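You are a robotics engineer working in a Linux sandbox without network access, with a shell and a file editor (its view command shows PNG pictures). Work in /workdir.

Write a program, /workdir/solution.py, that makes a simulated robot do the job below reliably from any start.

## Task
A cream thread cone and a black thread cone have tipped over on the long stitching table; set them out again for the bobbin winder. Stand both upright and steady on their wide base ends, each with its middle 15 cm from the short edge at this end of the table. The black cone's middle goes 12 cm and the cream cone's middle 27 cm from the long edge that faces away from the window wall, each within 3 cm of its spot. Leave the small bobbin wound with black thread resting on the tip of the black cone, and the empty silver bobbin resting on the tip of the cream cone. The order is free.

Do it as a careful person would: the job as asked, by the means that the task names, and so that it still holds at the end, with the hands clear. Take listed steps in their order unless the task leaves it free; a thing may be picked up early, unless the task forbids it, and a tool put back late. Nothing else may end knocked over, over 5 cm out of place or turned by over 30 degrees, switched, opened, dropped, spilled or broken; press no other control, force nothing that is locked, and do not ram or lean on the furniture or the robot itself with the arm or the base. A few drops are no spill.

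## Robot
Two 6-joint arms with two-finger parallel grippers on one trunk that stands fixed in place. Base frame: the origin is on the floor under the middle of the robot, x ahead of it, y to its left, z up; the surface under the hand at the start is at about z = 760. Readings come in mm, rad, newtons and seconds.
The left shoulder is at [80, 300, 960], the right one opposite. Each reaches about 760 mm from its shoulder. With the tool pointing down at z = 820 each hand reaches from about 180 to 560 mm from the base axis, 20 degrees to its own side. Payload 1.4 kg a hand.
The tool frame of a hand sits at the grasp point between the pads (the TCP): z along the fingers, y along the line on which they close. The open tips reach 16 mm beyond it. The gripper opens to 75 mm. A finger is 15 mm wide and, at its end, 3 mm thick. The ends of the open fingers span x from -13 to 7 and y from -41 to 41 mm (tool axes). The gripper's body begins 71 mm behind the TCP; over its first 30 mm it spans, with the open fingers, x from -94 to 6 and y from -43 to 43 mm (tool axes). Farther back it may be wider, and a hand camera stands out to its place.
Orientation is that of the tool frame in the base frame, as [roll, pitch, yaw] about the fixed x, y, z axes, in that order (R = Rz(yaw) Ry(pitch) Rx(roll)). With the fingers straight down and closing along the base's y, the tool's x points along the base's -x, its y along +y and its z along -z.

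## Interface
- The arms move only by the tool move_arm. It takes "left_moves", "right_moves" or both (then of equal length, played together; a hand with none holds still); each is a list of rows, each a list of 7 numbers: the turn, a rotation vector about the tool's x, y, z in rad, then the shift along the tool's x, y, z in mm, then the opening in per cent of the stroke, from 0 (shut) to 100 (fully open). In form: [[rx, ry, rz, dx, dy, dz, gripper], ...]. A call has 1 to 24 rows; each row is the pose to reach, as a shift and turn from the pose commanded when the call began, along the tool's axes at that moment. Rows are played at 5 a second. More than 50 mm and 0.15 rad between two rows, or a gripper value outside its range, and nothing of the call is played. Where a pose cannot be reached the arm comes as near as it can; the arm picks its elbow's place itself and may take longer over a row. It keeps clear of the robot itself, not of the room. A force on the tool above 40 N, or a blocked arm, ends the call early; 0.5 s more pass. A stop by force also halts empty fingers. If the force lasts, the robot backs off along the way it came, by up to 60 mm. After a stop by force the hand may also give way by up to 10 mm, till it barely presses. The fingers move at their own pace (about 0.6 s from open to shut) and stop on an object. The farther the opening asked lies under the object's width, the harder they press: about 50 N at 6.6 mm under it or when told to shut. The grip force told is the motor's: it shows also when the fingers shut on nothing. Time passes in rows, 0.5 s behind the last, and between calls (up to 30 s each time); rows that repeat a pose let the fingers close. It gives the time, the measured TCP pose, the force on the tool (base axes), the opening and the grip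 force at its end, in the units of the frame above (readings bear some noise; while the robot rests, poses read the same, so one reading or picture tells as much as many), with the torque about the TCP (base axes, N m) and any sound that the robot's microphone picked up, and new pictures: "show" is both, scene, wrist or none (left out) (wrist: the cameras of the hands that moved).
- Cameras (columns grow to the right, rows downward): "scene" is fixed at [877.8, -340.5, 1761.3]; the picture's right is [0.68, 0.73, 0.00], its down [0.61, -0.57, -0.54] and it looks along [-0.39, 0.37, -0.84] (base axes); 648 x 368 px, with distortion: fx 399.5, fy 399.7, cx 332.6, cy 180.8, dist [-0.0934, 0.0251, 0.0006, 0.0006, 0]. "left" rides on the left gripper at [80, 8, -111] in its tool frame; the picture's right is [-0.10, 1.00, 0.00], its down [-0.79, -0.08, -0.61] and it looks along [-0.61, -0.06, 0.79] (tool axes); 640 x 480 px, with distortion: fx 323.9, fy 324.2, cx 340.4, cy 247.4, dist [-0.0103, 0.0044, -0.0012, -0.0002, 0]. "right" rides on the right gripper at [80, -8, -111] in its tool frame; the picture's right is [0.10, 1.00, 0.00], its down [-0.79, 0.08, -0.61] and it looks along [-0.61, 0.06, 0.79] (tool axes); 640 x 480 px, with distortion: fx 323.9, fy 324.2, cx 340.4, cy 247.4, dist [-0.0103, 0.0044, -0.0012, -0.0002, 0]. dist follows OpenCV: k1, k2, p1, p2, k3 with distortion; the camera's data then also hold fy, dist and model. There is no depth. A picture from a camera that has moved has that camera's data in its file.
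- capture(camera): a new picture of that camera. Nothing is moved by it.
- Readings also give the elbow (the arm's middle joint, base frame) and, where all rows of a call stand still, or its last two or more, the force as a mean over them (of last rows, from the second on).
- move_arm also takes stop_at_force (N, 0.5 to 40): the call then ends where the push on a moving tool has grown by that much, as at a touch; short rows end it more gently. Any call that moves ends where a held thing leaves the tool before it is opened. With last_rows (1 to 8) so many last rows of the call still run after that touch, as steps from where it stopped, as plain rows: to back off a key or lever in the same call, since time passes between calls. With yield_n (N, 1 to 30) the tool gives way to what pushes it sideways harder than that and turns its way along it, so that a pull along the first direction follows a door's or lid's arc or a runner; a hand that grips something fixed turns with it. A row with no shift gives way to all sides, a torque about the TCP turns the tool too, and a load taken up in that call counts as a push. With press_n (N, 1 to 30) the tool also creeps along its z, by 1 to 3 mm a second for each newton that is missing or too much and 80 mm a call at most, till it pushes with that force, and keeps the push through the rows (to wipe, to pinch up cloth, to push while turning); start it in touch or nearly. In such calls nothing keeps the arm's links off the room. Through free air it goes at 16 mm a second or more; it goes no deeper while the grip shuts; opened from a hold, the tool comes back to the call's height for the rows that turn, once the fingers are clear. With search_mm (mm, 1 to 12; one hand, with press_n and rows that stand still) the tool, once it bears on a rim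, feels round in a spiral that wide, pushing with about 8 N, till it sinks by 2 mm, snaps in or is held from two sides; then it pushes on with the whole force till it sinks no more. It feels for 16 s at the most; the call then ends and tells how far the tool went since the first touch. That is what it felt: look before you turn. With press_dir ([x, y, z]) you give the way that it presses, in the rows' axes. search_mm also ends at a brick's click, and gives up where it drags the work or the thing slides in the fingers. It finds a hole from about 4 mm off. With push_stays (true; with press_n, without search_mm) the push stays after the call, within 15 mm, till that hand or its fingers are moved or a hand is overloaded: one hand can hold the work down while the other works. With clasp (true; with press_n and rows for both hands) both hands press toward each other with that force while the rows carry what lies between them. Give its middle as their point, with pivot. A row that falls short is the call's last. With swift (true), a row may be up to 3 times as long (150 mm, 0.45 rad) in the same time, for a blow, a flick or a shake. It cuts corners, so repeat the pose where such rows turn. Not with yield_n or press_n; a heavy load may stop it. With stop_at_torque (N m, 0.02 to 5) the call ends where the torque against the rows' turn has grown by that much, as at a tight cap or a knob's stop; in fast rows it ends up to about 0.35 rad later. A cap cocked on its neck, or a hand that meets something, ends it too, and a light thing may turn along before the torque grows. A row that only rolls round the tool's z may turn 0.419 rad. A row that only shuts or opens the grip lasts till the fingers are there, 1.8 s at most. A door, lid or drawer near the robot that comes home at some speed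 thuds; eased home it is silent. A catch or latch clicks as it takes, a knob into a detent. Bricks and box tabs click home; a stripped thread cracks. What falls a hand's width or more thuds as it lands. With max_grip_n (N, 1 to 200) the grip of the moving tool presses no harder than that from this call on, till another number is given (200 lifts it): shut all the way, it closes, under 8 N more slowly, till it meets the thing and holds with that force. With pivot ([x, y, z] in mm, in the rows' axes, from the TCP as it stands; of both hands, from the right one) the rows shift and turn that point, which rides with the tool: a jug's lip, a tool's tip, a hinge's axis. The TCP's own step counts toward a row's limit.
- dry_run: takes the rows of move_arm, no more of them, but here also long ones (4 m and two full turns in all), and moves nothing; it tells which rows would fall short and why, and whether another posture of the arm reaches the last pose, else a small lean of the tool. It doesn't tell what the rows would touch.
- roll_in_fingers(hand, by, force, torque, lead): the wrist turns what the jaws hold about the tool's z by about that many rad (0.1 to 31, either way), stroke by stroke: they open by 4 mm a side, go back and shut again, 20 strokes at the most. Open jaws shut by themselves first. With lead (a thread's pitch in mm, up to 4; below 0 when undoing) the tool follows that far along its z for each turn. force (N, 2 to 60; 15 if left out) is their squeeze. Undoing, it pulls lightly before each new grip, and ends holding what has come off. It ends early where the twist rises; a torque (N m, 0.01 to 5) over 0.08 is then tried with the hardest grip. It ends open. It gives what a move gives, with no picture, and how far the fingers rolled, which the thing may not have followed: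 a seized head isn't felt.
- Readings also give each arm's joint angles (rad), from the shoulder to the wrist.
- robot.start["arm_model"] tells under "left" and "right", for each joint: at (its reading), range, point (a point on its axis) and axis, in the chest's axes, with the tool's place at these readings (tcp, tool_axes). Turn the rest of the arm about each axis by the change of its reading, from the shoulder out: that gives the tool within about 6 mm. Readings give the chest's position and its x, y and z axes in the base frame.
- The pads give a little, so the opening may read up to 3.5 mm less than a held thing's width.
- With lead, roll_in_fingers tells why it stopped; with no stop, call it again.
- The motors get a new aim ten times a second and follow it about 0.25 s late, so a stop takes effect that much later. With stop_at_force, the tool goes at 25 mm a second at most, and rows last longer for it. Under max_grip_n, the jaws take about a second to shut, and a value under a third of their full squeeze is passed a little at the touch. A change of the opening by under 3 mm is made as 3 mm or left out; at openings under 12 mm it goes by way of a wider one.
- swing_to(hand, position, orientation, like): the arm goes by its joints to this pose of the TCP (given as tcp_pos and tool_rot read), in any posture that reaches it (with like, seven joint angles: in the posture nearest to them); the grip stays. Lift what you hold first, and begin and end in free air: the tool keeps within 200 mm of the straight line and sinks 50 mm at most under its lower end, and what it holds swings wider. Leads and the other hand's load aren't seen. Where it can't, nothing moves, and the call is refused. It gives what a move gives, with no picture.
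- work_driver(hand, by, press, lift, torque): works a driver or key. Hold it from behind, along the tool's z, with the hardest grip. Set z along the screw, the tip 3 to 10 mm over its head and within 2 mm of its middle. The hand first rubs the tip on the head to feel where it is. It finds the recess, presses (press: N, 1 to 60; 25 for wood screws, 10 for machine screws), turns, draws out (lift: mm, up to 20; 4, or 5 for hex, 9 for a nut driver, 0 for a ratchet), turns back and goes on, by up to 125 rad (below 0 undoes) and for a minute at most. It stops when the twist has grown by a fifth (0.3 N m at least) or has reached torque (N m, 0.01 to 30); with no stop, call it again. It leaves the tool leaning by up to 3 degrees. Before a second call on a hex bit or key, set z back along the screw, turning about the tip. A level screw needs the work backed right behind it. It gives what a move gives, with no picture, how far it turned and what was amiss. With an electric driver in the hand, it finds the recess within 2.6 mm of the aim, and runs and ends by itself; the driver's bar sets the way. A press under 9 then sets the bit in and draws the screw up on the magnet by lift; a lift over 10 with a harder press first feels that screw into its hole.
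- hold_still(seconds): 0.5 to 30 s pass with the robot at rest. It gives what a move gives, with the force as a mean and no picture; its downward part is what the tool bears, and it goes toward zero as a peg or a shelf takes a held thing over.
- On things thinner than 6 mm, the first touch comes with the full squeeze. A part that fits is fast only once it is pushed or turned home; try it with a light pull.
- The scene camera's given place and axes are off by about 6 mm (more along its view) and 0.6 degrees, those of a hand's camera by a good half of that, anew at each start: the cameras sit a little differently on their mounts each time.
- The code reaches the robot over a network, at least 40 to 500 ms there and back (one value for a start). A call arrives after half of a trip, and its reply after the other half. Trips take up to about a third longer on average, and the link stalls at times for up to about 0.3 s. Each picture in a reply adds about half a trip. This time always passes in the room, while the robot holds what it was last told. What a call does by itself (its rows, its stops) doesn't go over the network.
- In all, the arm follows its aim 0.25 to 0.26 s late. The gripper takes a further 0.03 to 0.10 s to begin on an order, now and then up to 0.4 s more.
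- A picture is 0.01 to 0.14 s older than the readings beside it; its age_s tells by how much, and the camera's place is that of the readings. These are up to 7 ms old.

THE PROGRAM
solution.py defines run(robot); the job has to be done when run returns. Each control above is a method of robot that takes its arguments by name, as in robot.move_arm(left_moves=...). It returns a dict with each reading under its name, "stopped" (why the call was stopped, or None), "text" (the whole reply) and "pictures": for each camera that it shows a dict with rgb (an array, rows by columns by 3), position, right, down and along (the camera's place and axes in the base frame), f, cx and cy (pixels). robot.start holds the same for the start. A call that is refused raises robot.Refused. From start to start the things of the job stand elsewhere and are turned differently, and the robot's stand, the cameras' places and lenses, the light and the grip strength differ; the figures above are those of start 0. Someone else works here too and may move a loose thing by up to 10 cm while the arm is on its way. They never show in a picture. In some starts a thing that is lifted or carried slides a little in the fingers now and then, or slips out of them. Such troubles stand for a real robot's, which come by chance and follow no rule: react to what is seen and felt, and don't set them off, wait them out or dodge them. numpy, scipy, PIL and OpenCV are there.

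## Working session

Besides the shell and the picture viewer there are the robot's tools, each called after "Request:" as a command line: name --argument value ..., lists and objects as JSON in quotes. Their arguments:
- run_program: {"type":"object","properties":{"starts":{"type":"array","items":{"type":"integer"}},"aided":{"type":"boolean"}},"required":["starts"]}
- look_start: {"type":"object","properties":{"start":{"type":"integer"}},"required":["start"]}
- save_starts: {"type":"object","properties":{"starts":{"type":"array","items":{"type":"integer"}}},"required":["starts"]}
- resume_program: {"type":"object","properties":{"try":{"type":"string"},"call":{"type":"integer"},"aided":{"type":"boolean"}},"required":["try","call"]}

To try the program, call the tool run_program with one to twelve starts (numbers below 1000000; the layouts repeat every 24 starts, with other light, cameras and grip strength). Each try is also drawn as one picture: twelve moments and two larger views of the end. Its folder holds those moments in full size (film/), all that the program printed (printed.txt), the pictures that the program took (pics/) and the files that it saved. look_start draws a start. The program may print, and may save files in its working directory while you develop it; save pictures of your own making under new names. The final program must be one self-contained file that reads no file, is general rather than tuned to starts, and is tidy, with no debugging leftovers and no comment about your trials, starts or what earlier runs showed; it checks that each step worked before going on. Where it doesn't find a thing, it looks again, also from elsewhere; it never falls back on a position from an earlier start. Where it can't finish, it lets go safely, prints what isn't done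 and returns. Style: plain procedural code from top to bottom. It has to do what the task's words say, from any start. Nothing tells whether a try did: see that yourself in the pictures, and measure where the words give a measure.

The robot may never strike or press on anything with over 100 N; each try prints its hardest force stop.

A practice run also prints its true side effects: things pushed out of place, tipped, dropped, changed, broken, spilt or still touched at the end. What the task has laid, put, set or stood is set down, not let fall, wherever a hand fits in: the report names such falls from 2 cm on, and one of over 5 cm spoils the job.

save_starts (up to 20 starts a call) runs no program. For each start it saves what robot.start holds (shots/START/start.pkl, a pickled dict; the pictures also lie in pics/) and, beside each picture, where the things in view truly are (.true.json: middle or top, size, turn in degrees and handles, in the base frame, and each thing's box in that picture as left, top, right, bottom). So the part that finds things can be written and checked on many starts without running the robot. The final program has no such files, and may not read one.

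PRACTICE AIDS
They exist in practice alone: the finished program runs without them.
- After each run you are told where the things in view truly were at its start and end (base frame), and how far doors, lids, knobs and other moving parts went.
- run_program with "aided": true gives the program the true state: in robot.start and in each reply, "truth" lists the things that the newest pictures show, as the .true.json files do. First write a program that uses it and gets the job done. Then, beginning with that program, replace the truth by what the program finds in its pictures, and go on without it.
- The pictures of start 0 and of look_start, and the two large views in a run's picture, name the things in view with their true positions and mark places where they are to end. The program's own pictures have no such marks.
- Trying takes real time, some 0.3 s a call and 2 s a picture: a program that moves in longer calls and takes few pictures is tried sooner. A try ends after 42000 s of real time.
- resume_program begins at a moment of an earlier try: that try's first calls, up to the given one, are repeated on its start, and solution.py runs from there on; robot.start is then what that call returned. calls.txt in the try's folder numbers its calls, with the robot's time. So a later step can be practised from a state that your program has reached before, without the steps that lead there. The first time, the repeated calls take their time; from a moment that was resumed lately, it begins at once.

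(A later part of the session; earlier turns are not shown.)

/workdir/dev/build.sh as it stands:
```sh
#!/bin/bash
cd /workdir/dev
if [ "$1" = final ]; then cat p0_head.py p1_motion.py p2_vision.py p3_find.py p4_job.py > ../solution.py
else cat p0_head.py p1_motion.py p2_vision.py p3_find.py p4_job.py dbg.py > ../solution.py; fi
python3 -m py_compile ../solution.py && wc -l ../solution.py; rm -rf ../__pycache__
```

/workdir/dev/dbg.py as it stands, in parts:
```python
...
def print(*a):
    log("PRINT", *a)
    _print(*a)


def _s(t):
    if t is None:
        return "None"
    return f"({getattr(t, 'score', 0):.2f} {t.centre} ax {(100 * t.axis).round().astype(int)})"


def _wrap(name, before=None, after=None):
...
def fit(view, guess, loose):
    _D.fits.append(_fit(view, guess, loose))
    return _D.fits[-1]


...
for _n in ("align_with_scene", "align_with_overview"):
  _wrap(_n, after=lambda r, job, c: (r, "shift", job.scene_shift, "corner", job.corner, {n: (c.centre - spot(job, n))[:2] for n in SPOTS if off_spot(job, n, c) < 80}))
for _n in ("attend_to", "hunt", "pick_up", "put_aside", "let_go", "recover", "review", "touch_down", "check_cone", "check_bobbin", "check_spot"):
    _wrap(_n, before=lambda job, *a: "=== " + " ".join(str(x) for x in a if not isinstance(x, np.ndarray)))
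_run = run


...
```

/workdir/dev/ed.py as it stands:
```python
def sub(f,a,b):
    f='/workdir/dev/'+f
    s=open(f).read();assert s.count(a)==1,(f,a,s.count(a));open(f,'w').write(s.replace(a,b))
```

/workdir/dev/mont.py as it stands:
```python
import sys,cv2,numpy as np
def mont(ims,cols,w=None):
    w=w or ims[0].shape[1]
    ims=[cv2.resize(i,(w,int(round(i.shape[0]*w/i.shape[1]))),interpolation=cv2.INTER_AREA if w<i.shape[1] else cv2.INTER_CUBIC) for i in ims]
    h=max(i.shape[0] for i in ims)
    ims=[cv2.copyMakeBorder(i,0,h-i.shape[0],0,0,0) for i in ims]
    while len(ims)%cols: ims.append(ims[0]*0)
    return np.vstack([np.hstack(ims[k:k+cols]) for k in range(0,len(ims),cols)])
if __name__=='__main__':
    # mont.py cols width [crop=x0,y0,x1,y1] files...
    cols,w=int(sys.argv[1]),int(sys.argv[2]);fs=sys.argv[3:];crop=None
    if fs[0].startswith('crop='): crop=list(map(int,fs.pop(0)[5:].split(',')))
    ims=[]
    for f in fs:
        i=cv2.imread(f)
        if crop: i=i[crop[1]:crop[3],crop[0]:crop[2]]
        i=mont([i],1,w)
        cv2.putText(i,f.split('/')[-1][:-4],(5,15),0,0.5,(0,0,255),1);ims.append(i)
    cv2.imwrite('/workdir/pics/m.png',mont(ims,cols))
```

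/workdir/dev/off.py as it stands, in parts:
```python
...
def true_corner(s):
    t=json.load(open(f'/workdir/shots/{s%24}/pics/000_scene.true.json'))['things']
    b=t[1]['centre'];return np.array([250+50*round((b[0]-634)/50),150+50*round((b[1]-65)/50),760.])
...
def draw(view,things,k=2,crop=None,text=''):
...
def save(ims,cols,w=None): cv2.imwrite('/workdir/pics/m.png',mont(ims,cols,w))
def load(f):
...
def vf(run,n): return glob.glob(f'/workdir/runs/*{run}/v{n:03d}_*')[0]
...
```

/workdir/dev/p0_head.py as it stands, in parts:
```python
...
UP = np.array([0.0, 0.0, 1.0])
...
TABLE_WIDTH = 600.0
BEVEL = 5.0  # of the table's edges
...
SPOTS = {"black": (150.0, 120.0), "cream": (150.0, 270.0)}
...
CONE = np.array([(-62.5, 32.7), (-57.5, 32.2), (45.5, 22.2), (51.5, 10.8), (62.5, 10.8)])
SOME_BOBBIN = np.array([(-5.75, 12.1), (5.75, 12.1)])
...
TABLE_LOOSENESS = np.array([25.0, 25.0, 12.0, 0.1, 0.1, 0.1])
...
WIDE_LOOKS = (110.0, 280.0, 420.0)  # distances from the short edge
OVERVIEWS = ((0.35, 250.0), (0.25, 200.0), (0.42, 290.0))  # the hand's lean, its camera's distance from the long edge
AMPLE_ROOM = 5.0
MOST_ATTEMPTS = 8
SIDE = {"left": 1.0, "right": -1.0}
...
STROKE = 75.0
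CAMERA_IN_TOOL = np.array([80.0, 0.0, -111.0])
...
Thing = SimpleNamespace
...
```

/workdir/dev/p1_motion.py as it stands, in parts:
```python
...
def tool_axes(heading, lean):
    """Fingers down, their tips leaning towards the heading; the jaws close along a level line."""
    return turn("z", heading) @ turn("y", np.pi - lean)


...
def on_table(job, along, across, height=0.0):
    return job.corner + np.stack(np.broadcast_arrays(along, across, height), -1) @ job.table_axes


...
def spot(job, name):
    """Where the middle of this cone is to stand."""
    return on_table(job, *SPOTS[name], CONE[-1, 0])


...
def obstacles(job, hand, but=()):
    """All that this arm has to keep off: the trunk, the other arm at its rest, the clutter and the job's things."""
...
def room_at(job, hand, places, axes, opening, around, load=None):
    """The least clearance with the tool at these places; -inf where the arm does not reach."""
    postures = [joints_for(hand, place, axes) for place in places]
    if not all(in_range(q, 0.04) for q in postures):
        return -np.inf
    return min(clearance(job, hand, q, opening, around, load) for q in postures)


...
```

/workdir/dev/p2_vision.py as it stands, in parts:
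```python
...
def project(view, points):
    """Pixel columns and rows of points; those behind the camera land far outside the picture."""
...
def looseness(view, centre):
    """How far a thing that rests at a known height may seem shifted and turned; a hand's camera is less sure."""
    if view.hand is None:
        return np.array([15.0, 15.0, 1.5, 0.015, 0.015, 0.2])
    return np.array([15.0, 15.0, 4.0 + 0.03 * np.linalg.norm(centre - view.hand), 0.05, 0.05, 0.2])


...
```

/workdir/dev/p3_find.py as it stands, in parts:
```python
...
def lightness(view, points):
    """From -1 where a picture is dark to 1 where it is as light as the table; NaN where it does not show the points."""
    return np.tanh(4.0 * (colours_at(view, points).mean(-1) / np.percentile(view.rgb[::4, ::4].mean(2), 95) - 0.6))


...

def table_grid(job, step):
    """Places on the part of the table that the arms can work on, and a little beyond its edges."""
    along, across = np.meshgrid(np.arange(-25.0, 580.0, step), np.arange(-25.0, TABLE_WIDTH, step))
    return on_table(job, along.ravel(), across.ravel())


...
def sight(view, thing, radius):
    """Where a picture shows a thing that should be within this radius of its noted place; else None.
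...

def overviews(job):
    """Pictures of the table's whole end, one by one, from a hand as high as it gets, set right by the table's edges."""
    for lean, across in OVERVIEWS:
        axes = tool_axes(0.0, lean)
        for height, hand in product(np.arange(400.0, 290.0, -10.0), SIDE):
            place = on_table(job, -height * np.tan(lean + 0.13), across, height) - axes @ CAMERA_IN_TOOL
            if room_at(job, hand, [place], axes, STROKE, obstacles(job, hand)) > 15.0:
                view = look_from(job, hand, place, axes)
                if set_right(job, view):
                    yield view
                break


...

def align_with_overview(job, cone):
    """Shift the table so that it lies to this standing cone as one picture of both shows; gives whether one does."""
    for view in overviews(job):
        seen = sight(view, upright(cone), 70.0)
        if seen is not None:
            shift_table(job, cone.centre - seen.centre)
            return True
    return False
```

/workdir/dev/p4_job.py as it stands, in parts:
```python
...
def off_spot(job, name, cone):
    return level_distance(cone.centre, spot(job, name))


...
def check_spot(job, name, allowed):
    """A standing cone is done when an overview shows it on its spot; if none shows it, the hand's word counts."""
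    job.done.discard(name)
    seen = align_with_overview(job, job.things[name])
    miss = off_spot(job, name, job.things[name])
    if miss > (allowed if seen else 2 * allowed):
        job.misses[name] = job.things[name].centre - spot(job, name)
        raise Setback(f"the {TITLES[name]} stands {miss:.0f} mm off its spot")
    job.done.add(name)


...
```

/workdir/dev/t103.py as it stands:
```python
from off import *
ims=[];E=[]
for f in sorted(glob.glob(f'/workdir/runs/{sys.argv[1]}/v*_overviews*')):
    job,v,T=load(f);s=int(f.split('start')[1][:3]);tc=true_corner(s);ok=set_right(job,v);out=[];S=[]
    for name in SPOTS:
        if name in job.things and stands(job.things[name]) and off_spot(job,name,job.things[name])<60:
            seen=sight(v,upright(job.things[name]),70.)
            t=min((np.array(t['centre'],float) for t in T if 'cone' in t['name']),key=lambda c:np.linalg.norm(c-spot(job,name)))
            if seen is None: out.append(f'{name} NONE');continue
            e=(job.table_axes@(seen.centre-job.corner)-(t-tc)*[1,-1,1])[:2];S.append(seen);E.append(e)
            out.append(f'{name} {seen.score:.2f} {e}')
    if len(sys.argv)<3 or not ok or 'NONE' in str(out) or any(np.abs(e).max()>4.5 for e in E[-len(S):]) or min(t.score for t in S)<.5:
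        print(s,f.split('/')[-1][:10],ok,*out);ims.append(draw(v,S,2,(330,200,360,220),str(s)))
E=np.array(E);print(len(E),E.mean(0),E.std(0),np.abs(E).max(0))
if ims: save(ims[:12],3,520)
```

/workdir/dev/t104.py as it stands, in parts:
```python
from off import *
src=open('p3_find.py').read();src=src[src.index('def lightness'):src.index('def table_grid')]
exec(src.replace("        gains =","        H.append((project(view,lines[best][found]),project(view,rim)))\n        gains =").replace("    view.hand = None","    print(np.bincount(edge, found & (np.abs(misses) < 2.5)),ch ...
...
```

```bash
cd /workdir/dev; export OMP_NUM_THREADS=1 OPENBLAS_NUM_THREADS=1
cat > n2.py <<'EOF'
def edge_near(view, rim, inward, reach):
    """The straight edge of the table's top that a picture shows near this line of points, and where it is plain."""
    offsets, span = np.linspace(-reach, reach, 61), (2.5 + reach / 20) * inward
    places = rim[:, None] + offsets[:, None] * inward
    steps = np.nan_to_num(lightness(view, places + span) - lightness(view, places - span))
    light_outside = np.nancumsum(lightness(view, places), axis=1) * reach / 750
    ends = np.indices([len(offsets)] * 2).reshape(2, -1)
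    rows, lines = np.arange(len(rim)), np.rint(np.linspace(*ends, len(rim))).astype(int).T
    best = lines[(np.minimum(steps, CAP) - light_outside)[rows, lines].sum(1).argmax()]
    return offsets[best], steps[rows, best] > 0.3


def set_right(job, view):
    """Shift and turn a hand's view till the table's three edges lie where it shows them; gives whether they do."""
    short, long = np.arange(15.0, TABLE_WIDTH - 10.0, 6.0), np.arange(15.0, 360.0, 4.0)
    rims = [on_table(job, *edge, -BEVEL) for edge in ((0.0, short), (long, 0.0), (long, TABLE_WIDTH))]
    inwards = job.table_axes[[0, 1, 1]] * [[1.0], [1.0], [-1.0]]
    position, axes, change, stiffness = view.position, view.axes, np.zeros(6), np.diag(9.0 / TABLE_LOOSENESS ** 2)
    for reach in np.geomspace(140.0, 6.0, ROUNDS):
        slopes, misses = [], []
        for rim, inward in zip(rims, inwards):
            offsets, plain = edge_near(view, rim, inward, reach)
            rays = (rim + np.outer(offsets, inward) - view.position)[plain]
            gains = np.outer(rays @ inward / rays[:, 2], UP) - inward
            slopes.append(np.hstack([gains, np.cross(rays, gains)]))
            misses.append(offsets[plain])
        slope, miss = np.vstack(slopes), np.hstack(misses)
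        change = change + np.linalg.solve(slope.T @ slope + stiffness, slope.T @ miss - stiffness @ change)
        view.position, view.axes = position + change[:3], Rotation.from_rotvec(change[3:]).apply(axes)
    view.hand = None  # its place no longer hangs on the hand's readings
    DBG[:] = [np.sum(np.abs(miss) < 2.5) for miss in misses], change[:3], np.degrees(change[3:])
    return all(np.sum(np.abs(miss) < 2.5) >= 35 for miss in misses)
EOF
cat > t105.py <<'EOF'
from off import *
import copy
old=set_right
DBG=[];CAP=float(sys.argv[1]);ROUNDS=int(sys.argv[2])
exec(open('n2.py').read())
for f in sorted(glob.glob('/workdir/runs/031_*/v*_overviews*'))+sorted(glob.glob('/workdir/runs/030_*/v*right*')):
    job,v,T=load(f);v0=copy.copy(v);t=time.time();ok=set_right(job,v);t=time.time()-t;ok0=old(job,v0)
    p=on_table(job,150,200,60.)
    # same pixel in both views
    ray=v0.axes.T@(v.axes@(p-v.position));q=v0.position+ray*(p[2]-v0.position[2])/ray[2]
    print(f.split('runs/')[1][:18],ok,ok0,[int(x) for x in DBG[0]],DBG[1],DBG[2],(q-p)[:2],round(t,2))
EOF
python3 t105.py 2 6
```

```text
031_start321/v012_ True True [80, 66, 78] [ 12.4 -11.1   0.9] [-6.   4.3 -1.6] [ 0.  -0.7] 0.12
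031_start321/v013_ True True [96, 52, 79] [12.1  1.  -0.6] [-6.8  4.4 -1.4] [0.4 0.1] 0.12
031_start321/v014_ True True [93, 60, 71] [ 11.4 -13.   -0.4] [-6.2  3.9 -1.4] [ 0.2 -1.6] 0.12
031_start321/v023_ True True [80, 68, 78] [  8.2 -17.8   1.1] [-6.   4.2 -1.6] [ 0.1 -0.4] 0.12
031_start321/v060_ True True [76, 67, 79] [ 12.1 -15.6   0.4] [-5.8  4.1 -1.5] [-0.7  1. ] 0.12
031_start321/v061_ True True [96, 53, 79] [12.7  1.4 -0.5] [-7.   4.5 -1.4] [ 0.5 -0.8] 0.11
031_start321/v062_ True False [92, 60, 72] [11.9 -9.5 -0.2] [-6.4  4.  -1.7] [90.7 85.3] 0.12
031_start321/v063_ True True [81, 65, 79] [ 11.4 -13.3   0.4] [-6.   4.1 -1.4] [-0.  -0.7] 0.12
031_start408/v024_ True False [95, 76, 77] [-25.7  12.1   4. ] [ 6.1 -0.  -4.8] [113.4 108.3] 0.11
031_start408/v025_ True True [86, 56, 61] [-24.8  11.6   3. ] [ 5.6 -0.6 -4.8] [ 0.  -0.8] 0.11
031_start408/v034_ True False [94, 76, 74] [-22.9  17.8   2.8] [ 6.  -0.1 -4.9] [147.1 104. ] 0.11
031_start408/v035_ True False [86, 57, 59] [-22.3  11.    3.2] [ 5.9 -0.7 -4.7] [ 19.4 134.5] 0.11
031_start408/v036_ True True [96, 87, 77] [-24.1  14.1   3.2] [ 6.5  0.  -4.6] [-0.2  0.1] 0.12
031_start408/v063_ True True [93, 75, 74] [-15.   19.3   2.5] [ 6.3 -0.4 -4.7] [-0.2  0.3] 0.11
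031_start408/v064_ True True [96, 83, 78] [-20.3  -6.2   1.9] [ 6.2 -0.6 -4.6] [-0.1 -0. ] 0.11
030_start317/v002_ True True [88, 66, 67] [-19.4   6.3   3.3] [ 2.8 -1.8  3.2] [-0.6  1.6] 0.11
030_start317/v003_ True True [71, 52, 49] [-17.   -7.6   1.7] [ 3.9 -2.4  3.5] [-2.4  6.3] 0.11
030_start317/v004_ True True [73, 74, 62] [-19.8   5.4  -1.4] [ 2.5 -1.3  3.2] [-0.1  0.3] 0.11
030_start321/v001_ True True [67, 71, 79] [ 10.8 -17.4   0.8] [-5.3  4.4 -1.3] [-1.1  2. ] 0.11
030_start321/v002_ True True [96, 57, 79] [10.9  5.1  3. ] [-5.9  5.5 -1.7] [ 0.5 -1.1] 0.11
030_start321/v003_ True True [91, 67, 74] [ 10.7 -19.5  -4.5] [-5.9  3.2 -1.4] [-0.   1.5] 0.11
030_start400/v001_ True True [96, 86, 79] [  7.2 -18.8  -1.4] [-2.8  1.9 -2.6] [-0.1 -0. ] 0.11
030_start400/v002_ True True [96, 66, 79] [ 7.  -4.2  0.6] [-3.9  2.6 -2.7] [ 0.6 -0.7] 0.11
030_start400/v003_ True True [69, 78, 75] [  4.3 -26.   -4.1] [-1.6  1.5 -2.3] [0.2 2.7] 0.12
030_start401/v001_ True True [90, 77, 78] [  2.1 -18.3  -1.5] [-3.2  0.7  2.7] [-0.4  2.2] 0.11
030_start401/v002_ True True [89, 60, 79] [-1.4 -5.7 -0.5] [-3.5  1.1  3. ] [-0.1  1.5] 0.11
030_start401/v003_ True True [76, 72, 68] [  5.9 -23.1  -4.5] [-3.3  0.   2.7] [-0.3  4.1] 0.11
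030_start403/v001_ True True [96, 87, 79] [  4.1 -17.3  -5.4] [-4.7 -0.  -1. ] [ 0. -0.] 0.11
030_start403/v002_ True True [84, 66, 79] [ 3.7 -6.3 -2.5] [-5.5  0.8 -0.7] [-0.7  0.4] 0.11
030_start403/v003_ True True [68, 81, 72] [  3.9 -22.1  -7.1] [-3.9 -0.6 -1.3] [0.2 1.6] 0.12
030_start404/v001_ True True [95, 70, 76] [-20.2   9.8  -0.5] [ 1.8 -1.9 -0.5] [-0.1 -0. ] 0.11
030_start404/v002_ True True [88, 58, 58] [-12.7   5.8  -2. ] [ 1.8 -2.2 -0.2] [-1.1  1.9] 0.12
030_start404/v003_ True True [82, 71, 65] [-15.2  10.4  -2.6] [ 2.5 -1.5 -0.4] [0.1 0.8] 0.11
030_start405/v001_ True True [96, 77, 78] [-0.7 10.4  1.6] [ 1.1  2.6 -2.8] [ 0.1 -0.4] 0.12
030_start405/v002_ True True [89, 62, 62] [-0.3  1.5  3.3] [ 2.1  2.1 -2.7] [-1.9  4.1] 0.11
030_start405/v003_ True True [96, 72, 75] [-4.5  7.5  0.4] [ 0.8  2.8 -2.5] [ 0.1 -0.2] 0.12
030_start408/v001_ True True [94, 84, 75] [-12.5   9.3   5.9] [ 6.3 -0.7 -4.6] [-0.5  0.6] 0.11
030_start408/v002_ True True [87, 69, 61] [-9.1 11.2 -0.4] [ 4.9 -1.9 -4.8] [-0.4  1.3] 0.11
030_start408/v003_ True True [89, 84, 68] [-13.1   8.4   3.5] [ 7.1  0.6 -4.1] [0.2 1. ] 0.11
030_start410/v001_ True True [96, 71, 79] [13.2 -4.8 -0.1] [-4.4  2.7  1.5] [ 0.  -0.2] 0.11
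030_start410/v002_ True True [58, 57, 76] [12.5 -7.8  5.8] [-2.9  3.5  1.7] [-1.3  3.6] 0.11
030_start410/v003_ True True [78, 68, 69] [15.4 -7.7 -3.2] [-5.1  1.8  1.5] [-0.2  0.5] 0.11
030_start412/v001_ True True [56, 75, 78] [ -9.1 -10.   -1.4] [-2.7  2.5 -1.3] [-0.2  0.2] 0.11
030_start412/v002_ True True [96, 61, 79] [-12.7  -6.7   1.8] [-2.2  3.  -1.3] [-0.3  1.9] 0.12
030_start412/v003_ True True [86, 73, 62] [ -9.  -11.5  -3.2] [-3.3  1.9 -1.1] [-0.1  0.4] 0.11
```

```bash
cd /workdir/dev; export OMP_NUM_THREADS=1 OPENBLAS_NUM_THREADS=1
cat > t106.py <<'EOF'
from off import *
import copy
old=set_right
DBG=[];CAP=float(sys.argv[1]);ROUNDS=int(sys.argv[2])
exec(open('n2.py').read())
E={0:[],1:[]}
for f in sorted(glob.glob('/workdir/runs/031_*/v*_overviews*'))+sorted(glob.glob('/workdir/runs/030_*/v*right*')):
    job,v,T=load(f);v0=copy.copy(v);ok=set_right(job,v);ok0=old(job,v0);s=int(f.split('start')[1][:3]);tc=true_corner(s)
    if not T:
        T=[t for t in json.load(open(f'/workdir/shots/{s%24}/pics/000_scene.true.json'))['things'] if 'centre' in t and 'bobbin' in t['name']]
    out=[]
    for t in T:
        c=np.array(t['centre'],float);r=(c-tc)*[1,-1,1]
        if r[0]>330 or r[1]>560 or r[1]<0: continue
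        if 'cone' in t['name']:
            if c[2]<815: continue
            g=Thing(shape=CONE,centre=on_table(job,r[0],r[1],62.5),axis=UP)
        elif c[2]<800: g=Thing(shape=SOME_BOBBIN,centre=on_table(job,r[0],r[1],5.75),axis=UP)
        else: continue
        a=[sight(w,g,15.) for w in (v,v0)]
        if a[0] is None or a[1] is None or not ok0: continue
        e=[(job.table_axes@(x.centre-g.centre))[:2] for x in a]
        if max(np.abs(x).max() for x in e)>14: continue
        E[0].append(e[0]);E[1].append(e[1]);out.append(f"{t['name'][:6]} {r[:2]} {e[0]} {e[1]}")
    print(f.split('runs/')[1][:18],*out)
for k in E: e=np.array(E[k]);print(len(e),e.mean(0),e.std(0),np.abs(e).max(0))
EOF
python3 t106.py 2 6
```

```text
031_start321/v012_ bobbin [281. 162.] [-2.9 -0.9] [-2.1 -0.7]
031_start321/v013_ bobbin [281. 162.] [-6.1 -5.2] [-5.9 -5.1]
031_start321/v014_ thread [149. 116.] [ 3.3 -3.8] [ 3.7 -2.4]
031_start321/v023_ thread [147. 277.] [-0.9 -0.5] [-1. -0.] bobbin [281. 162.] [-3. -1.] [-2.4 -0.9]
031_start321/v060_ thread [147. 277.] [-1.5  0.3] [-2.  -0.8]
031_start321/v061_ thread [147. 277.] [ 6.  -5.7] [ 6.2 -4.8]
031_start321/v062_
031_start321/v063_ thread [147. 277.] [-1.7 -0.8] [-2.  0.]
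031_start408/v024_
031_start408/v025_ thread [149. 122.] [ 2.5 -3.2] [ 2.7 -2.5]
031_start408/v034_
031_start408/v035_
031_start408/v036_ thread [143. 279.] [-2.2  0.2] [-2.7  0.1] thread [149. 122.] [ 2.6 -1.7] [ 2.4 -1.7] empty  [267. 500.] [-4.2 -2. ] [-4.4 -2.1] bobbin [297. 343.] [-1.9 -1.8] [-2.2 -1.9]
031_start408/v063_ thread [143. 279.] [-2.4  0.2] [-2.5 -0.1] thread [149. 122.] [ 4.7 -2.6] [ 4.6 -2.8]
031_start408/v064_ thread [143. 279.] [-2.2 -0.3] [-2.5 -0.3] thread [149. 122.] [ 3.6 -3. ] [ 3.6 -3. ]
030_start317/v002_ bobbin [148. 190.] [-0.7  0.2] [-1.1 -1.2]
030_start317/v003_ bobbin [148. 190.] [0.9 3.8] [-0.6 -1.4]
030_start317/v004_ bobbin [148. 190.] [-1.5  0.7] [-1.4  0.5]
030_start321/v001_
030_start321/v002_ bobbin [281. 162.] [-7.2 -5.3] [-6.1 -5.1]
030_start321/v003_ bobbin [281. 162.] [-1.4  1.9] [-2.   0.6]
030_start400/v001_
030_start400/v002_
030_start400/v003_
030_start401/v001_ empty  [267. 277.] [-1.5  2.2] [-1.1  0.1] bobbin [137.  56.] [0.5 0.9] [-0.4  0.1]
030_start401/v002_ empty  [267. 277.] [-3.4 -1.9] [-3.2 -3.2] bobbin [137.  56.] [-3.1 -1.2] [-3.4 -1.8]
030_start401/v003_ empty  [267. 277.] [-3.6  4.1] [-2.   0.3] bobbin [137.  56.] [-0.   2.8] [-1.6  1.2]
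030_start403/v001_
030_start403/v002_
030_start403/v003_
030_start404/v001_ empty  [ 93. 456.] [-0.6 -1.5] [-0.7 -1.7] bobbin [44. 28.] [-0.8 -0.5] [-0.8 -0.4]
030_start404/v002_ empty  [ 93. 456.] [-0.9  0.4] [-0.6 -1.2] bobbin [44. 28.] [ 1.  -0.5] [ 0.1 -0.7]
030_start404/v003_ empty  [ 93. 456.] [-2.2 -0.3] [-1.2 -0.8] bobbin [44. 28.] [-0.9  1. ] [-1.2  0.9]
030_start405/v001_ empty  [116. 482.] [-1. -2.] [-1.1 -1.7] bobbin [ 62. 138.] [-0.4 -1. ] [-0.5 -0.7]
030_start405/v002_ empty  [116. 482.] [-2.1  0.5] [-0.7 -2.2] bobbin [ 62. 138.] [0.4 0.9] [-0.8 -1.8]
030_start405/v003_ empty  [116. 482.] [-1.7 -0.9] [-1.8 -0.7] bobbin [ 62. 138.] [-0.9  0.7] [-0.9  0.9]
030_start408/v001_ empty  [267. 500.] [-2.7 -1.3] [-2.7 -1.8] bobbin [145. 208.] [-1.  -0.4] [-1.2 -1.1]
030_start408/v002_ bobbin [145. 208.] [-2.8 -1.9] [-3. -3.]
030_start408/v003_ empty  [267. 500.] [-5.3 -1.1] [-4.  -1.5] bobbin [145. 208.] [-1.9  1.3] [-1.6  0.5]
030_start410/v001_ empty  [ 40. 457.] [-0.7 -0.9] [-0.6 -0.5] bobbin [ 80. 195.] [ 0.1 -0. ] [0.1 0.1]
030_start410/v002_ empty  [ 40. 457.] [-0.2  1.7] [ 0.5 -1.2] bobbin [ 80. 195.] [1.1 2.5] [ 0.6 -0.5]
030_start410/v003_ empty  [ 40. 457.] [-1.6 -0.3] [-1.3 -0.7] bobbin [ 80. 195.] [-0.6  0.9] [-0.7  0.5]
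030_start412/v001_
030_start412/v002_
030_start412/v003_
51 [-1.  -0.5] [2.4 2. ] [7.2 5.7]
51 [-1.1 -1.1] [2.3 1.5] [6.2 5.1]
```

```bash
cd /workdir/dev; export OMP_NUM_THREADS=1 OPENBLAS_NUM_THREADS=1
cat > t107.py <<'EOF'
from off import *
import copy
DBG=[];CAP=float(sys.argv[1]);ROUNDS=int(sys.argv[2])
exec(open('n2.py').read())
rng=np.random.default_rng(1);res=np.zeros((2,3),int)
for f in sorted(glob.glob('/workdir/runs/031_*/v*_overviews*'))+sorted(glob.glob('/workdir/runs/030_*/v*right*')):
    job,v,T=load(f);set_right(job,v);p=on_table(job,150,200,60.);o=[]
    for j in range(8):
        w=copy.copy(v);w.position=v.position+rng.normal(size=3)*[18,18,6];w.axes=Rotation.from_rotvec(rng.normal(size=3)*np.radians(4.5)).apply(v.axes)
        ok=set_right(job,w)
        ray=w.axes.T@(v.axes@(p-v.position));q=w.position+ray*(p[2]-w.position[2])/ray[2]
        bad=ok and np.linalg.norm(q-p)>6
        res[int('030' in f),2 if bad else 0 if ok else 1]+=1
        if bad or not ok:o.append(f'{ok} {(q-p)[:2]}')
    if o:print(f.split('runs/')[1][:18],*o)
print(res)
EOF
(python3 t107.py 2 6 > o1.txt &  python3 t107.py 0.8 6 > o2.txt; wait); cat o1.txt o2.txt
```

```text
031_start408/v025_ False [133.9  67.9] False [-73.9  66.1]
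031_start408/v064_ False [1.9 6.1]
030_start321/v001_ False [0.4 0.1]
030_start403/v002_ False [ 0.8 -2. ]
030_start403/v003_ False [13.5 -0.5]
030_start405/v002_ True [-2.8  5.7]
030_start408/v002_ False [-49.3  53.8] False [-87.8  15.7]
030_start412/v003_ False [-19.3 -69. ]
[[117   3   0]
 [233   6   1]]
031_start321/v012_ False [98.  71.3]
031_start321/v014_ False [82.4 64.6]
031_start408/v025_ False [125.2  65.4] False [-74.1  65.9]
031_start408/v064_ False [8.5 3.2]
030_start403/v003_ False [ 6.2 -2.4]
030_start404/v001_ False [-14.  -28.2]
030_start404/v002_ True [-2.4  5.7] True [-3.5  7.7]
030_start405/v003_ False [108.   42.9]
030_start408/v002_ False [-280.8   44.2] True [ 2.4 -7. ] True [ 3.6 -6.9] False [56.8  0.2]
030_start412/v003_ False [-19.4 -58.2]
[[115   5   0]
 [230   6   4]]
```

```bash
cd /workdir/dev; export OMP_NUM_THREADS=1 OPENBLAS_NUM_THREADS=1
python3 - <<'EOF'
s=open('p3_find.py').read()
n=open('n2.py').read().replace('np.minimum(steps, CAP)','steps').replace('ROUNDS','6')
n=''.join(l for l in n.splitlines(True) if 'DBG' not in l)
a,b=s.index('def set_right'),s.index('def table_grid')
open('p3_find.py','w').write(s[:a]+n+'\n\n'+s[b:])
EOF
python3 t103.py '031_*'
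```

```text
321 v012_right True black NONE
321 v013_right True black NONE
321 v014_right True black 0.42 [ 3.4 -3.9]
321 v023_right True black NONE cream 0.46 [-0.8 -0.5]
321 v060_right True black NONE cream 0.41 [-1.5  0.3]
321 v061_right True black NONE cream 0.39 [ 5.6 -5.8]
321 v062_right True black 0.49 [-0.2 -3.2] cream NONE
321 v063_right True black NONE cream 0.41 [-1.7 -0.8]
408 v024_right True black 0.46 [ 3.5 -3.4]
408 v025_right True black 0.54 [ 2.5 -3.2]
408 v034_right True black 0.48 [ 0.9 -3.4] cream 0.47 [-2.9 -1.9]
408 v035_right True black 0.50 [ 3.3 -2.1] cream 0.42 [0.6 0.5]
408 v036_right True black 0.42 [ 3.4 -2.1] cream 0.47 [-1.9  0.2]
408 v063_right True black 0.48 [ 5.1 -2.7] cream 0.42 [-2.1  0.3]
408 v064_right True black 0.45 [ 3.7 -3. ] cream 0.39 [-2.2 -0.3]
18 [ 1.  -1.9] [2.7 1.7] [5.6 5.8]
```

View /workdir/pics/m.png

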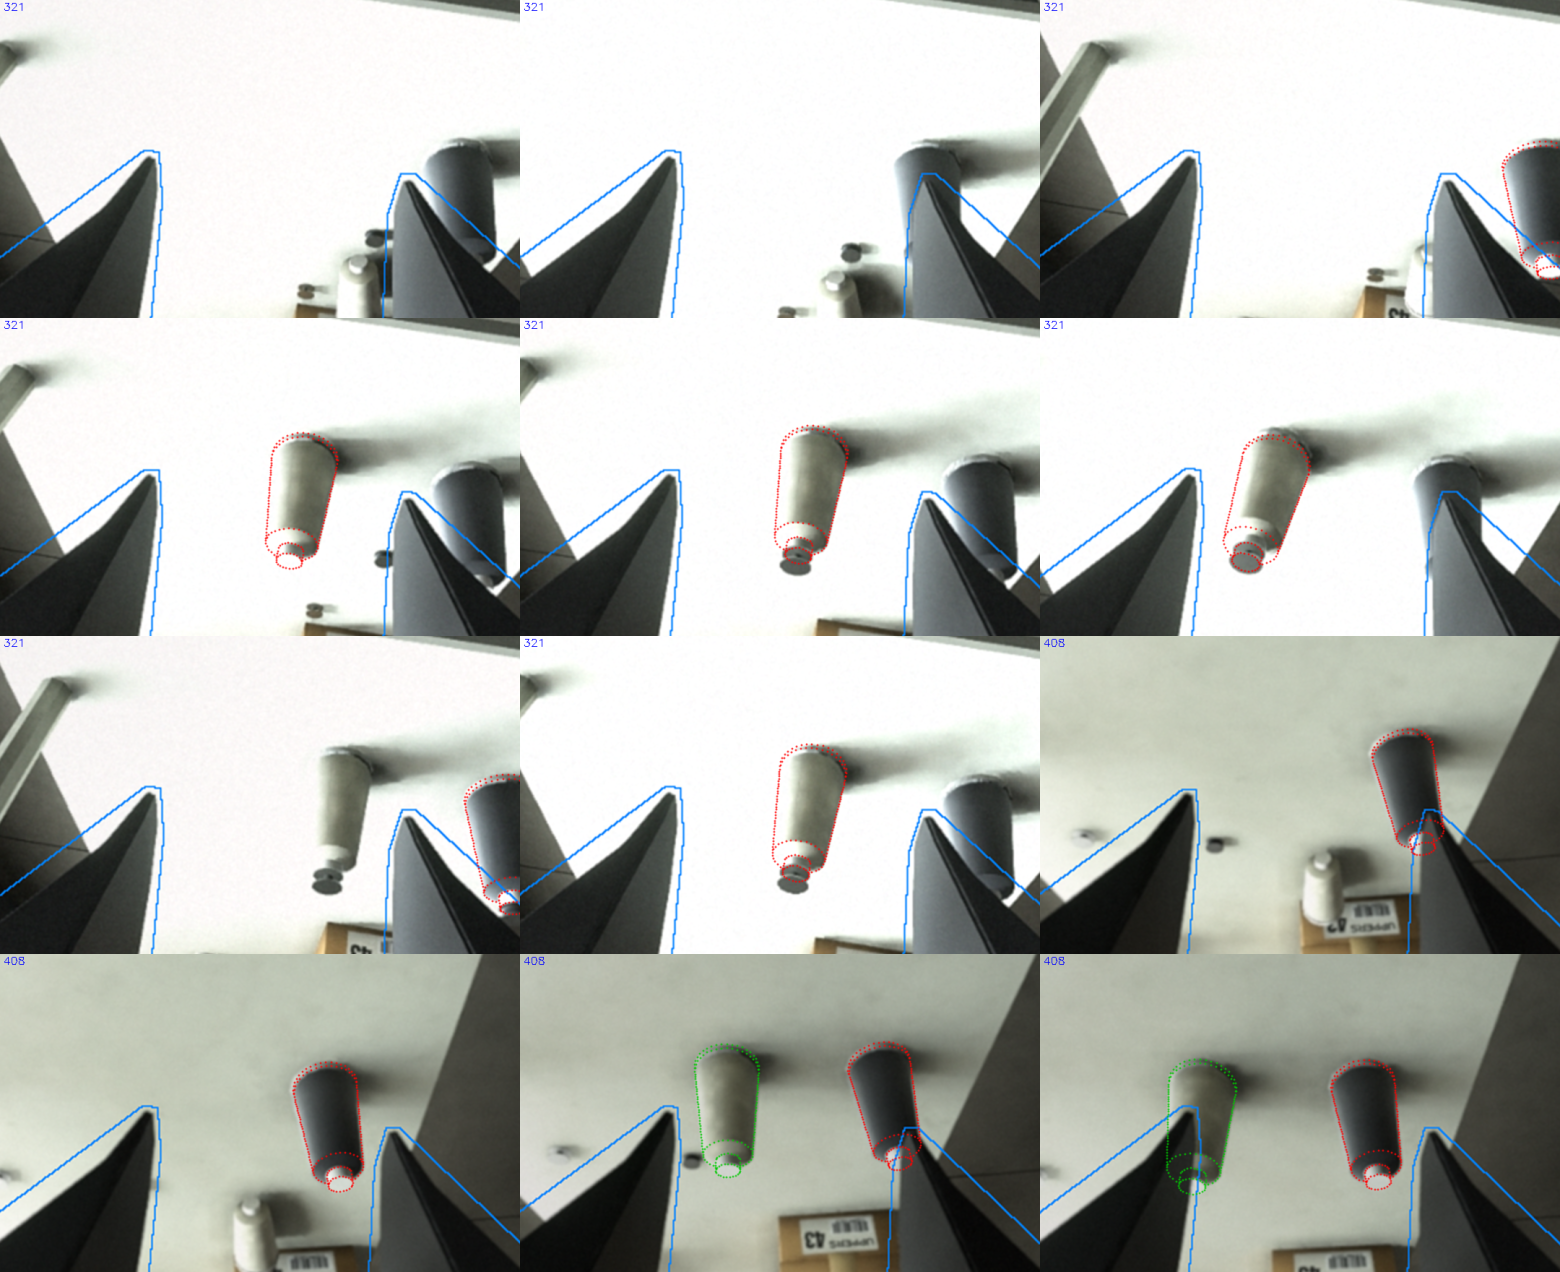

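```bash
cd /workdir/dev; export OMP_NUM_THREADS=1 OPENBLAS_NUM_THREADS=1
cat > t108.py <<'EOF'
from off import *
ims=[]
for run,n,name in [('031_start321',23,'cream'),('031_start321',61,'cream'),('031_start321',62,'cream'),('031_start408',25,'black'),('031_start408',36,'cream'),('031_start408',64,'cream')]:
    job,v,T=load(vf(run,n));set_right(job,v);s=int(run[-3:]);tc=true_corner(s)
    t=min((np.array(t['centre'],float) for t in T if 'cone' in t['name']),key=lambda c:np.linalg.norm(c-spot(job,name)));r=(t-tc)*[1,-1,1]
    g=Thing(shape=CONE,centre=on_table(job,r[0],r[1],62.5),axis=UP)
    a=fit(v,g,looseness(v,g.centre));b=fit(v,g,np.array([15,15,15,.05,.05,.2]))
    print(run,n,v.position,_s(a) if 0 else (round(a.score,2),a.centre-g.centre),(round(b.score,2),b.centre-g.centre,b.axis*100))
    p=project(v,g.centre)
    ims+=[draw(v,[a],5,(p[0],p[1],70,120)),draw(v,[b],5,(p[0],p[1],70,120))]
save(ims,6,260)
EOF
python3 t108.py
```

```text
031_start321 23 [  69.6 -129.  1109. ] (np.float64(0.46), array([-0.9,  0.5, -0.2])) (np.float64(0.46), array([ 3.7,  0.7, -2.9]), array([ -1.7,   0.5, 100. ]))
031_start321 61 [ 119.   -54.9 1116.5] (np.float64(0.38), array([5.8, 5.7, 1.2])) (np.float64(0.47), array([-15.9,   9.1,  21.2]), array([-0.8,  3.7, 99.9]))
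031_start321 62 [  52.8 -156.3 1097.9] (np.float64(0.42), array([-1.5,  2.8, -0.3])) (np.float64(0.48), array([-12.5,   0.4,  17.2]), array([  0.4,   1.7, 100. ]))
031_start408 25 [  65.1  -51.5 1124.5] (np.float64(0.54), array([ 2.5,  3.2, -1.8])) (np.float64(0.56), array([10.7,  5. , -8.4]), array([ -0.4,  -2.1, 100. ]))
031_start408 36 [  10.4 -136.5 1094.5] (np.float64(0.47), array([-2.2, -0.2,  0.2])) (np.float64(0.48), array([-2.4, -0.3,  1.2]), array([-3.3, -0.2, 99.9]))
031_start408 64 [  37.8 -138.4 1114.7] (np.float64(0.39), array([-2.2,  0.3,  0.4])) (np.float64(0.4), array([-2.8,  0.3,  2.1]), array([-3.2,  0.8, 99.9]))
```

View /workdir/pics/m.png

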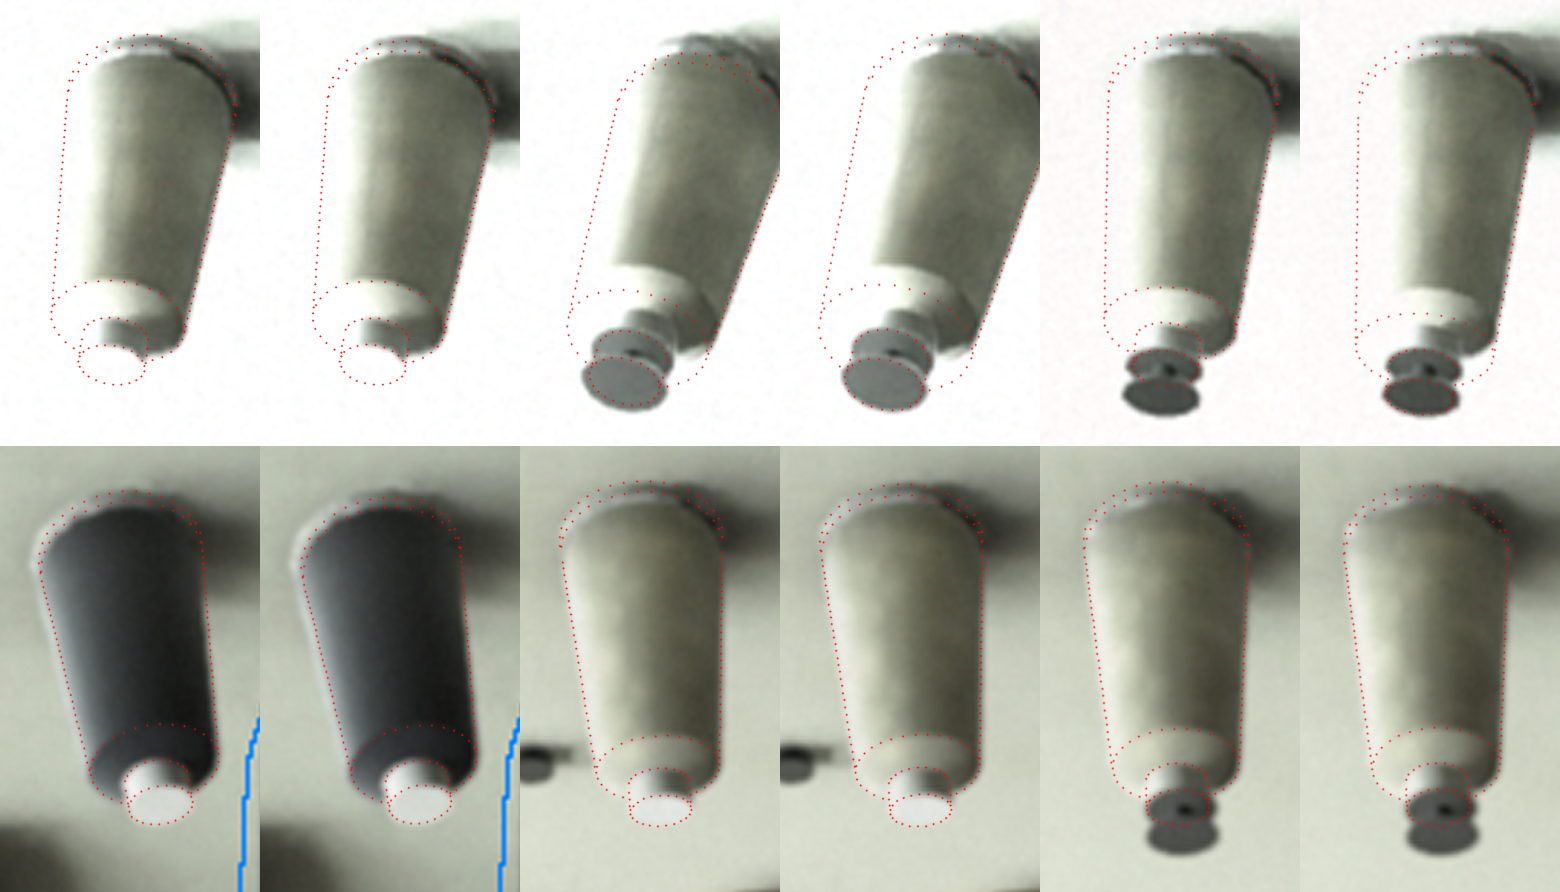

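```bash
cd /workdir/dev; export OMP_NUM_THREADS=1 OPENBLAS_NUM_THREADS=1
cat > t109.py <<'EOF'
from off import *
job,v,T=load(vf('031_start321',23))
rail0=job.rail-np.r_[job.corner,0];job.clutter={}
for c in [(250,150),(250,200),(250,100),(300,200),(200,200)]:
    job.corner=np.r_[c,760.];job.rail=rail0+np.r_[job.corner,0]
    job.things={n:Thing(shape=CONE,centre=spot(job,n),axis=UP) for n in SPOTS}
    out=[]
    for lean,across in [(.35,165),(.3,110),(.4,220),(.35,277),(.3,222),(.4,332)]:
        axes = tool_axes(0.0, lean);r=None
        for height, hand in product(np.arange(400.0, 290.0, -10.0), SIDE):
            place = on_table(job, -height * np.tan(lean + 0.13), across, height) - axes @ CAMERA_IN_TOOL
            if room_at(job, hand, [place], axes, STROKE, obstacles(job, hand)) > 15.0:
                r=(hand[0],int(height));break
        out.append((across,r))
    print(c,out)
EOF
python3 t109.py
```

```text
(250, 150) [(165, ('r', 350)), (110, ('l', 360)), (220, ('r', 340)), (277, ('r', 350)), (222, ('r', 360)), (332, ('r', 340))]
(250, 200) [(165, ('l', 350)), (110, ('l', 360)), (220, ('r', 340)), (277, ('r', 350)), (222, ('r', 350)), (332, ('r', 340))]
(250, 100) [(165, ('r', 350)), (110, ('l', 350)), (220, ('r', 340)), (277, ('r', 350)), (222, ('r', 360)), (332, ('r', 330))]
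(300, 200) [(165, ('l', 360)), (110, ('l', 370)), (220, ('r', 350)), (277, ('r', 370)), (222, ('r', 360)), (332, ('r', 360))]
(200, 200) [(165, ('l', 340)), (110, ('l', 350)), (220, ('r', 330)), (277, ('r', 340)), (222, ('l', 340)), (332, ('r', 320))]
```

```bash
cd /workdir/dev; export OMP_NUM_THREADS=1 OPENBLAS_NUM_THREADS=1
sed -i 's/for height, hand in product(np.arange(400.0, 290.0, -10.0), SIDE)/for hand, height in product(("right","left"),np.arange(400.0, 290.0, -10.0))/' t109.py; python3 t109.py
```

```text
(250, 150) [(165, ('r', 350)), (110, ('r', 340)), (220, ('r', 340)), (277, ('r', 350)), (222, ('r', 360)), (332, ('r', 340))]
(250, 200) [(165, ('r', 330)), (110, ('r', 310)), (220, ('r', 340)), (277, ('r', 350)), (222, ('r', 350)), (332, ('r', 340))]
(250, 100) [(165, ('r', 350)), (110, ('r', 350)), (220, ('r', 340)), (277, ('r', 350)), (222, ('r', 360)), (332, ('r', 330))]
(300, 200) [(165, ('r', 340)), (110, ('r', 300)), (220, ('r', 350)), (277, ('r', 370)), (222, ('r', 360)), (332, ('r', 360))]
(200, 200) [(165, ('r', 330)), (110, ('r', 310)), (220, ('r', 330)), (277, ('r', 340)), (222, ('r', 340)), (332, ('r', 320))]
```

```bash
cd /workdir/dev; export OMP_NUM_THREADS=1 OPENBLAS_NUM_THREADS=1
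python3 - <<'EOF'
from ed import sub
sub('p0_head.py','''OVERVIEWS = ((0.35, 250.0), (0.25, 200.0), (0.42, 290.0))  # the hand's lean, its camera's distance from the long edge
''','''OVERVIEWS = {"black": (175.0, 130.0, 225.0), "cream": (270.0, 225.0, 320.0)}  # distances from the long edge
''')
sub('p3_find.py','''def overviews(job):
    """Pictures of the table's whole end, one by one, from a hand as high as it gets, set right by the table's edges."""
    for lean, across in OVERVIEWS:
        axes = tool_axes(0.0, lean)
        for height, hand in product(np.arange(400.0, 290.0, -10.0), SIDE):
''','''def overviews(job, name):
    """Pictures of a cone's spot and the table's whole end, one by one, from high up and set right by the edges."""
    for lean, across in zip((0.35, 0.28, 0.42), OVERVIEWS[name]):
        axes = tool_axes(0.0, lean)
        for hand, height in product(("right", "left"), np.arange(400.0, 290.0, -10.0)):
''')
sub('p3_find.py','''def align_with_overview(job, cone):
    """Shift the table so that it lies to this standing cone as one picture of both shows; gives whether one does."""
    for view in overviews(job):
''','''def align_with_overview(job, name):
    """Shift the table so that it lies to this standing cone as one picture of both shows; gives whether one does."""
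    cone = job.things[name]
    for view in overviews(job, name):
''')
sub('p4_job.py','align_with_overview(job, job.things[name])','align_with_overview(job, name)')
sub('dbg.py','''  _wrap(_n, after=lambda r, job, c: (r, "shift", job.scene_shift, "corner", job.corner, {n: (c.centre - spot(job, n))[:2] for n in SPOTS if off_spot(job, n, c) < 80}))''',
'''  _wrap(_n, after=lambda r, job, c: (r, "shift", job.scene_shift, "corner", job.corner, {n: (c.centre - spot(job, n))[:2] for c in [job.things[c] if isinstance(c, str) else c] for n in SPOTS if off_spot(job, n, c) < 80}))''')
sub('dbg.py','''_run = run
''','''_review = review


def review(job):
    _review(job)
    for name in SPOTS:
        for view in overviews(job, name):
            pass


_run = run
''')
EOF
./build.sh
```

```text
1771 ../solution.py
```

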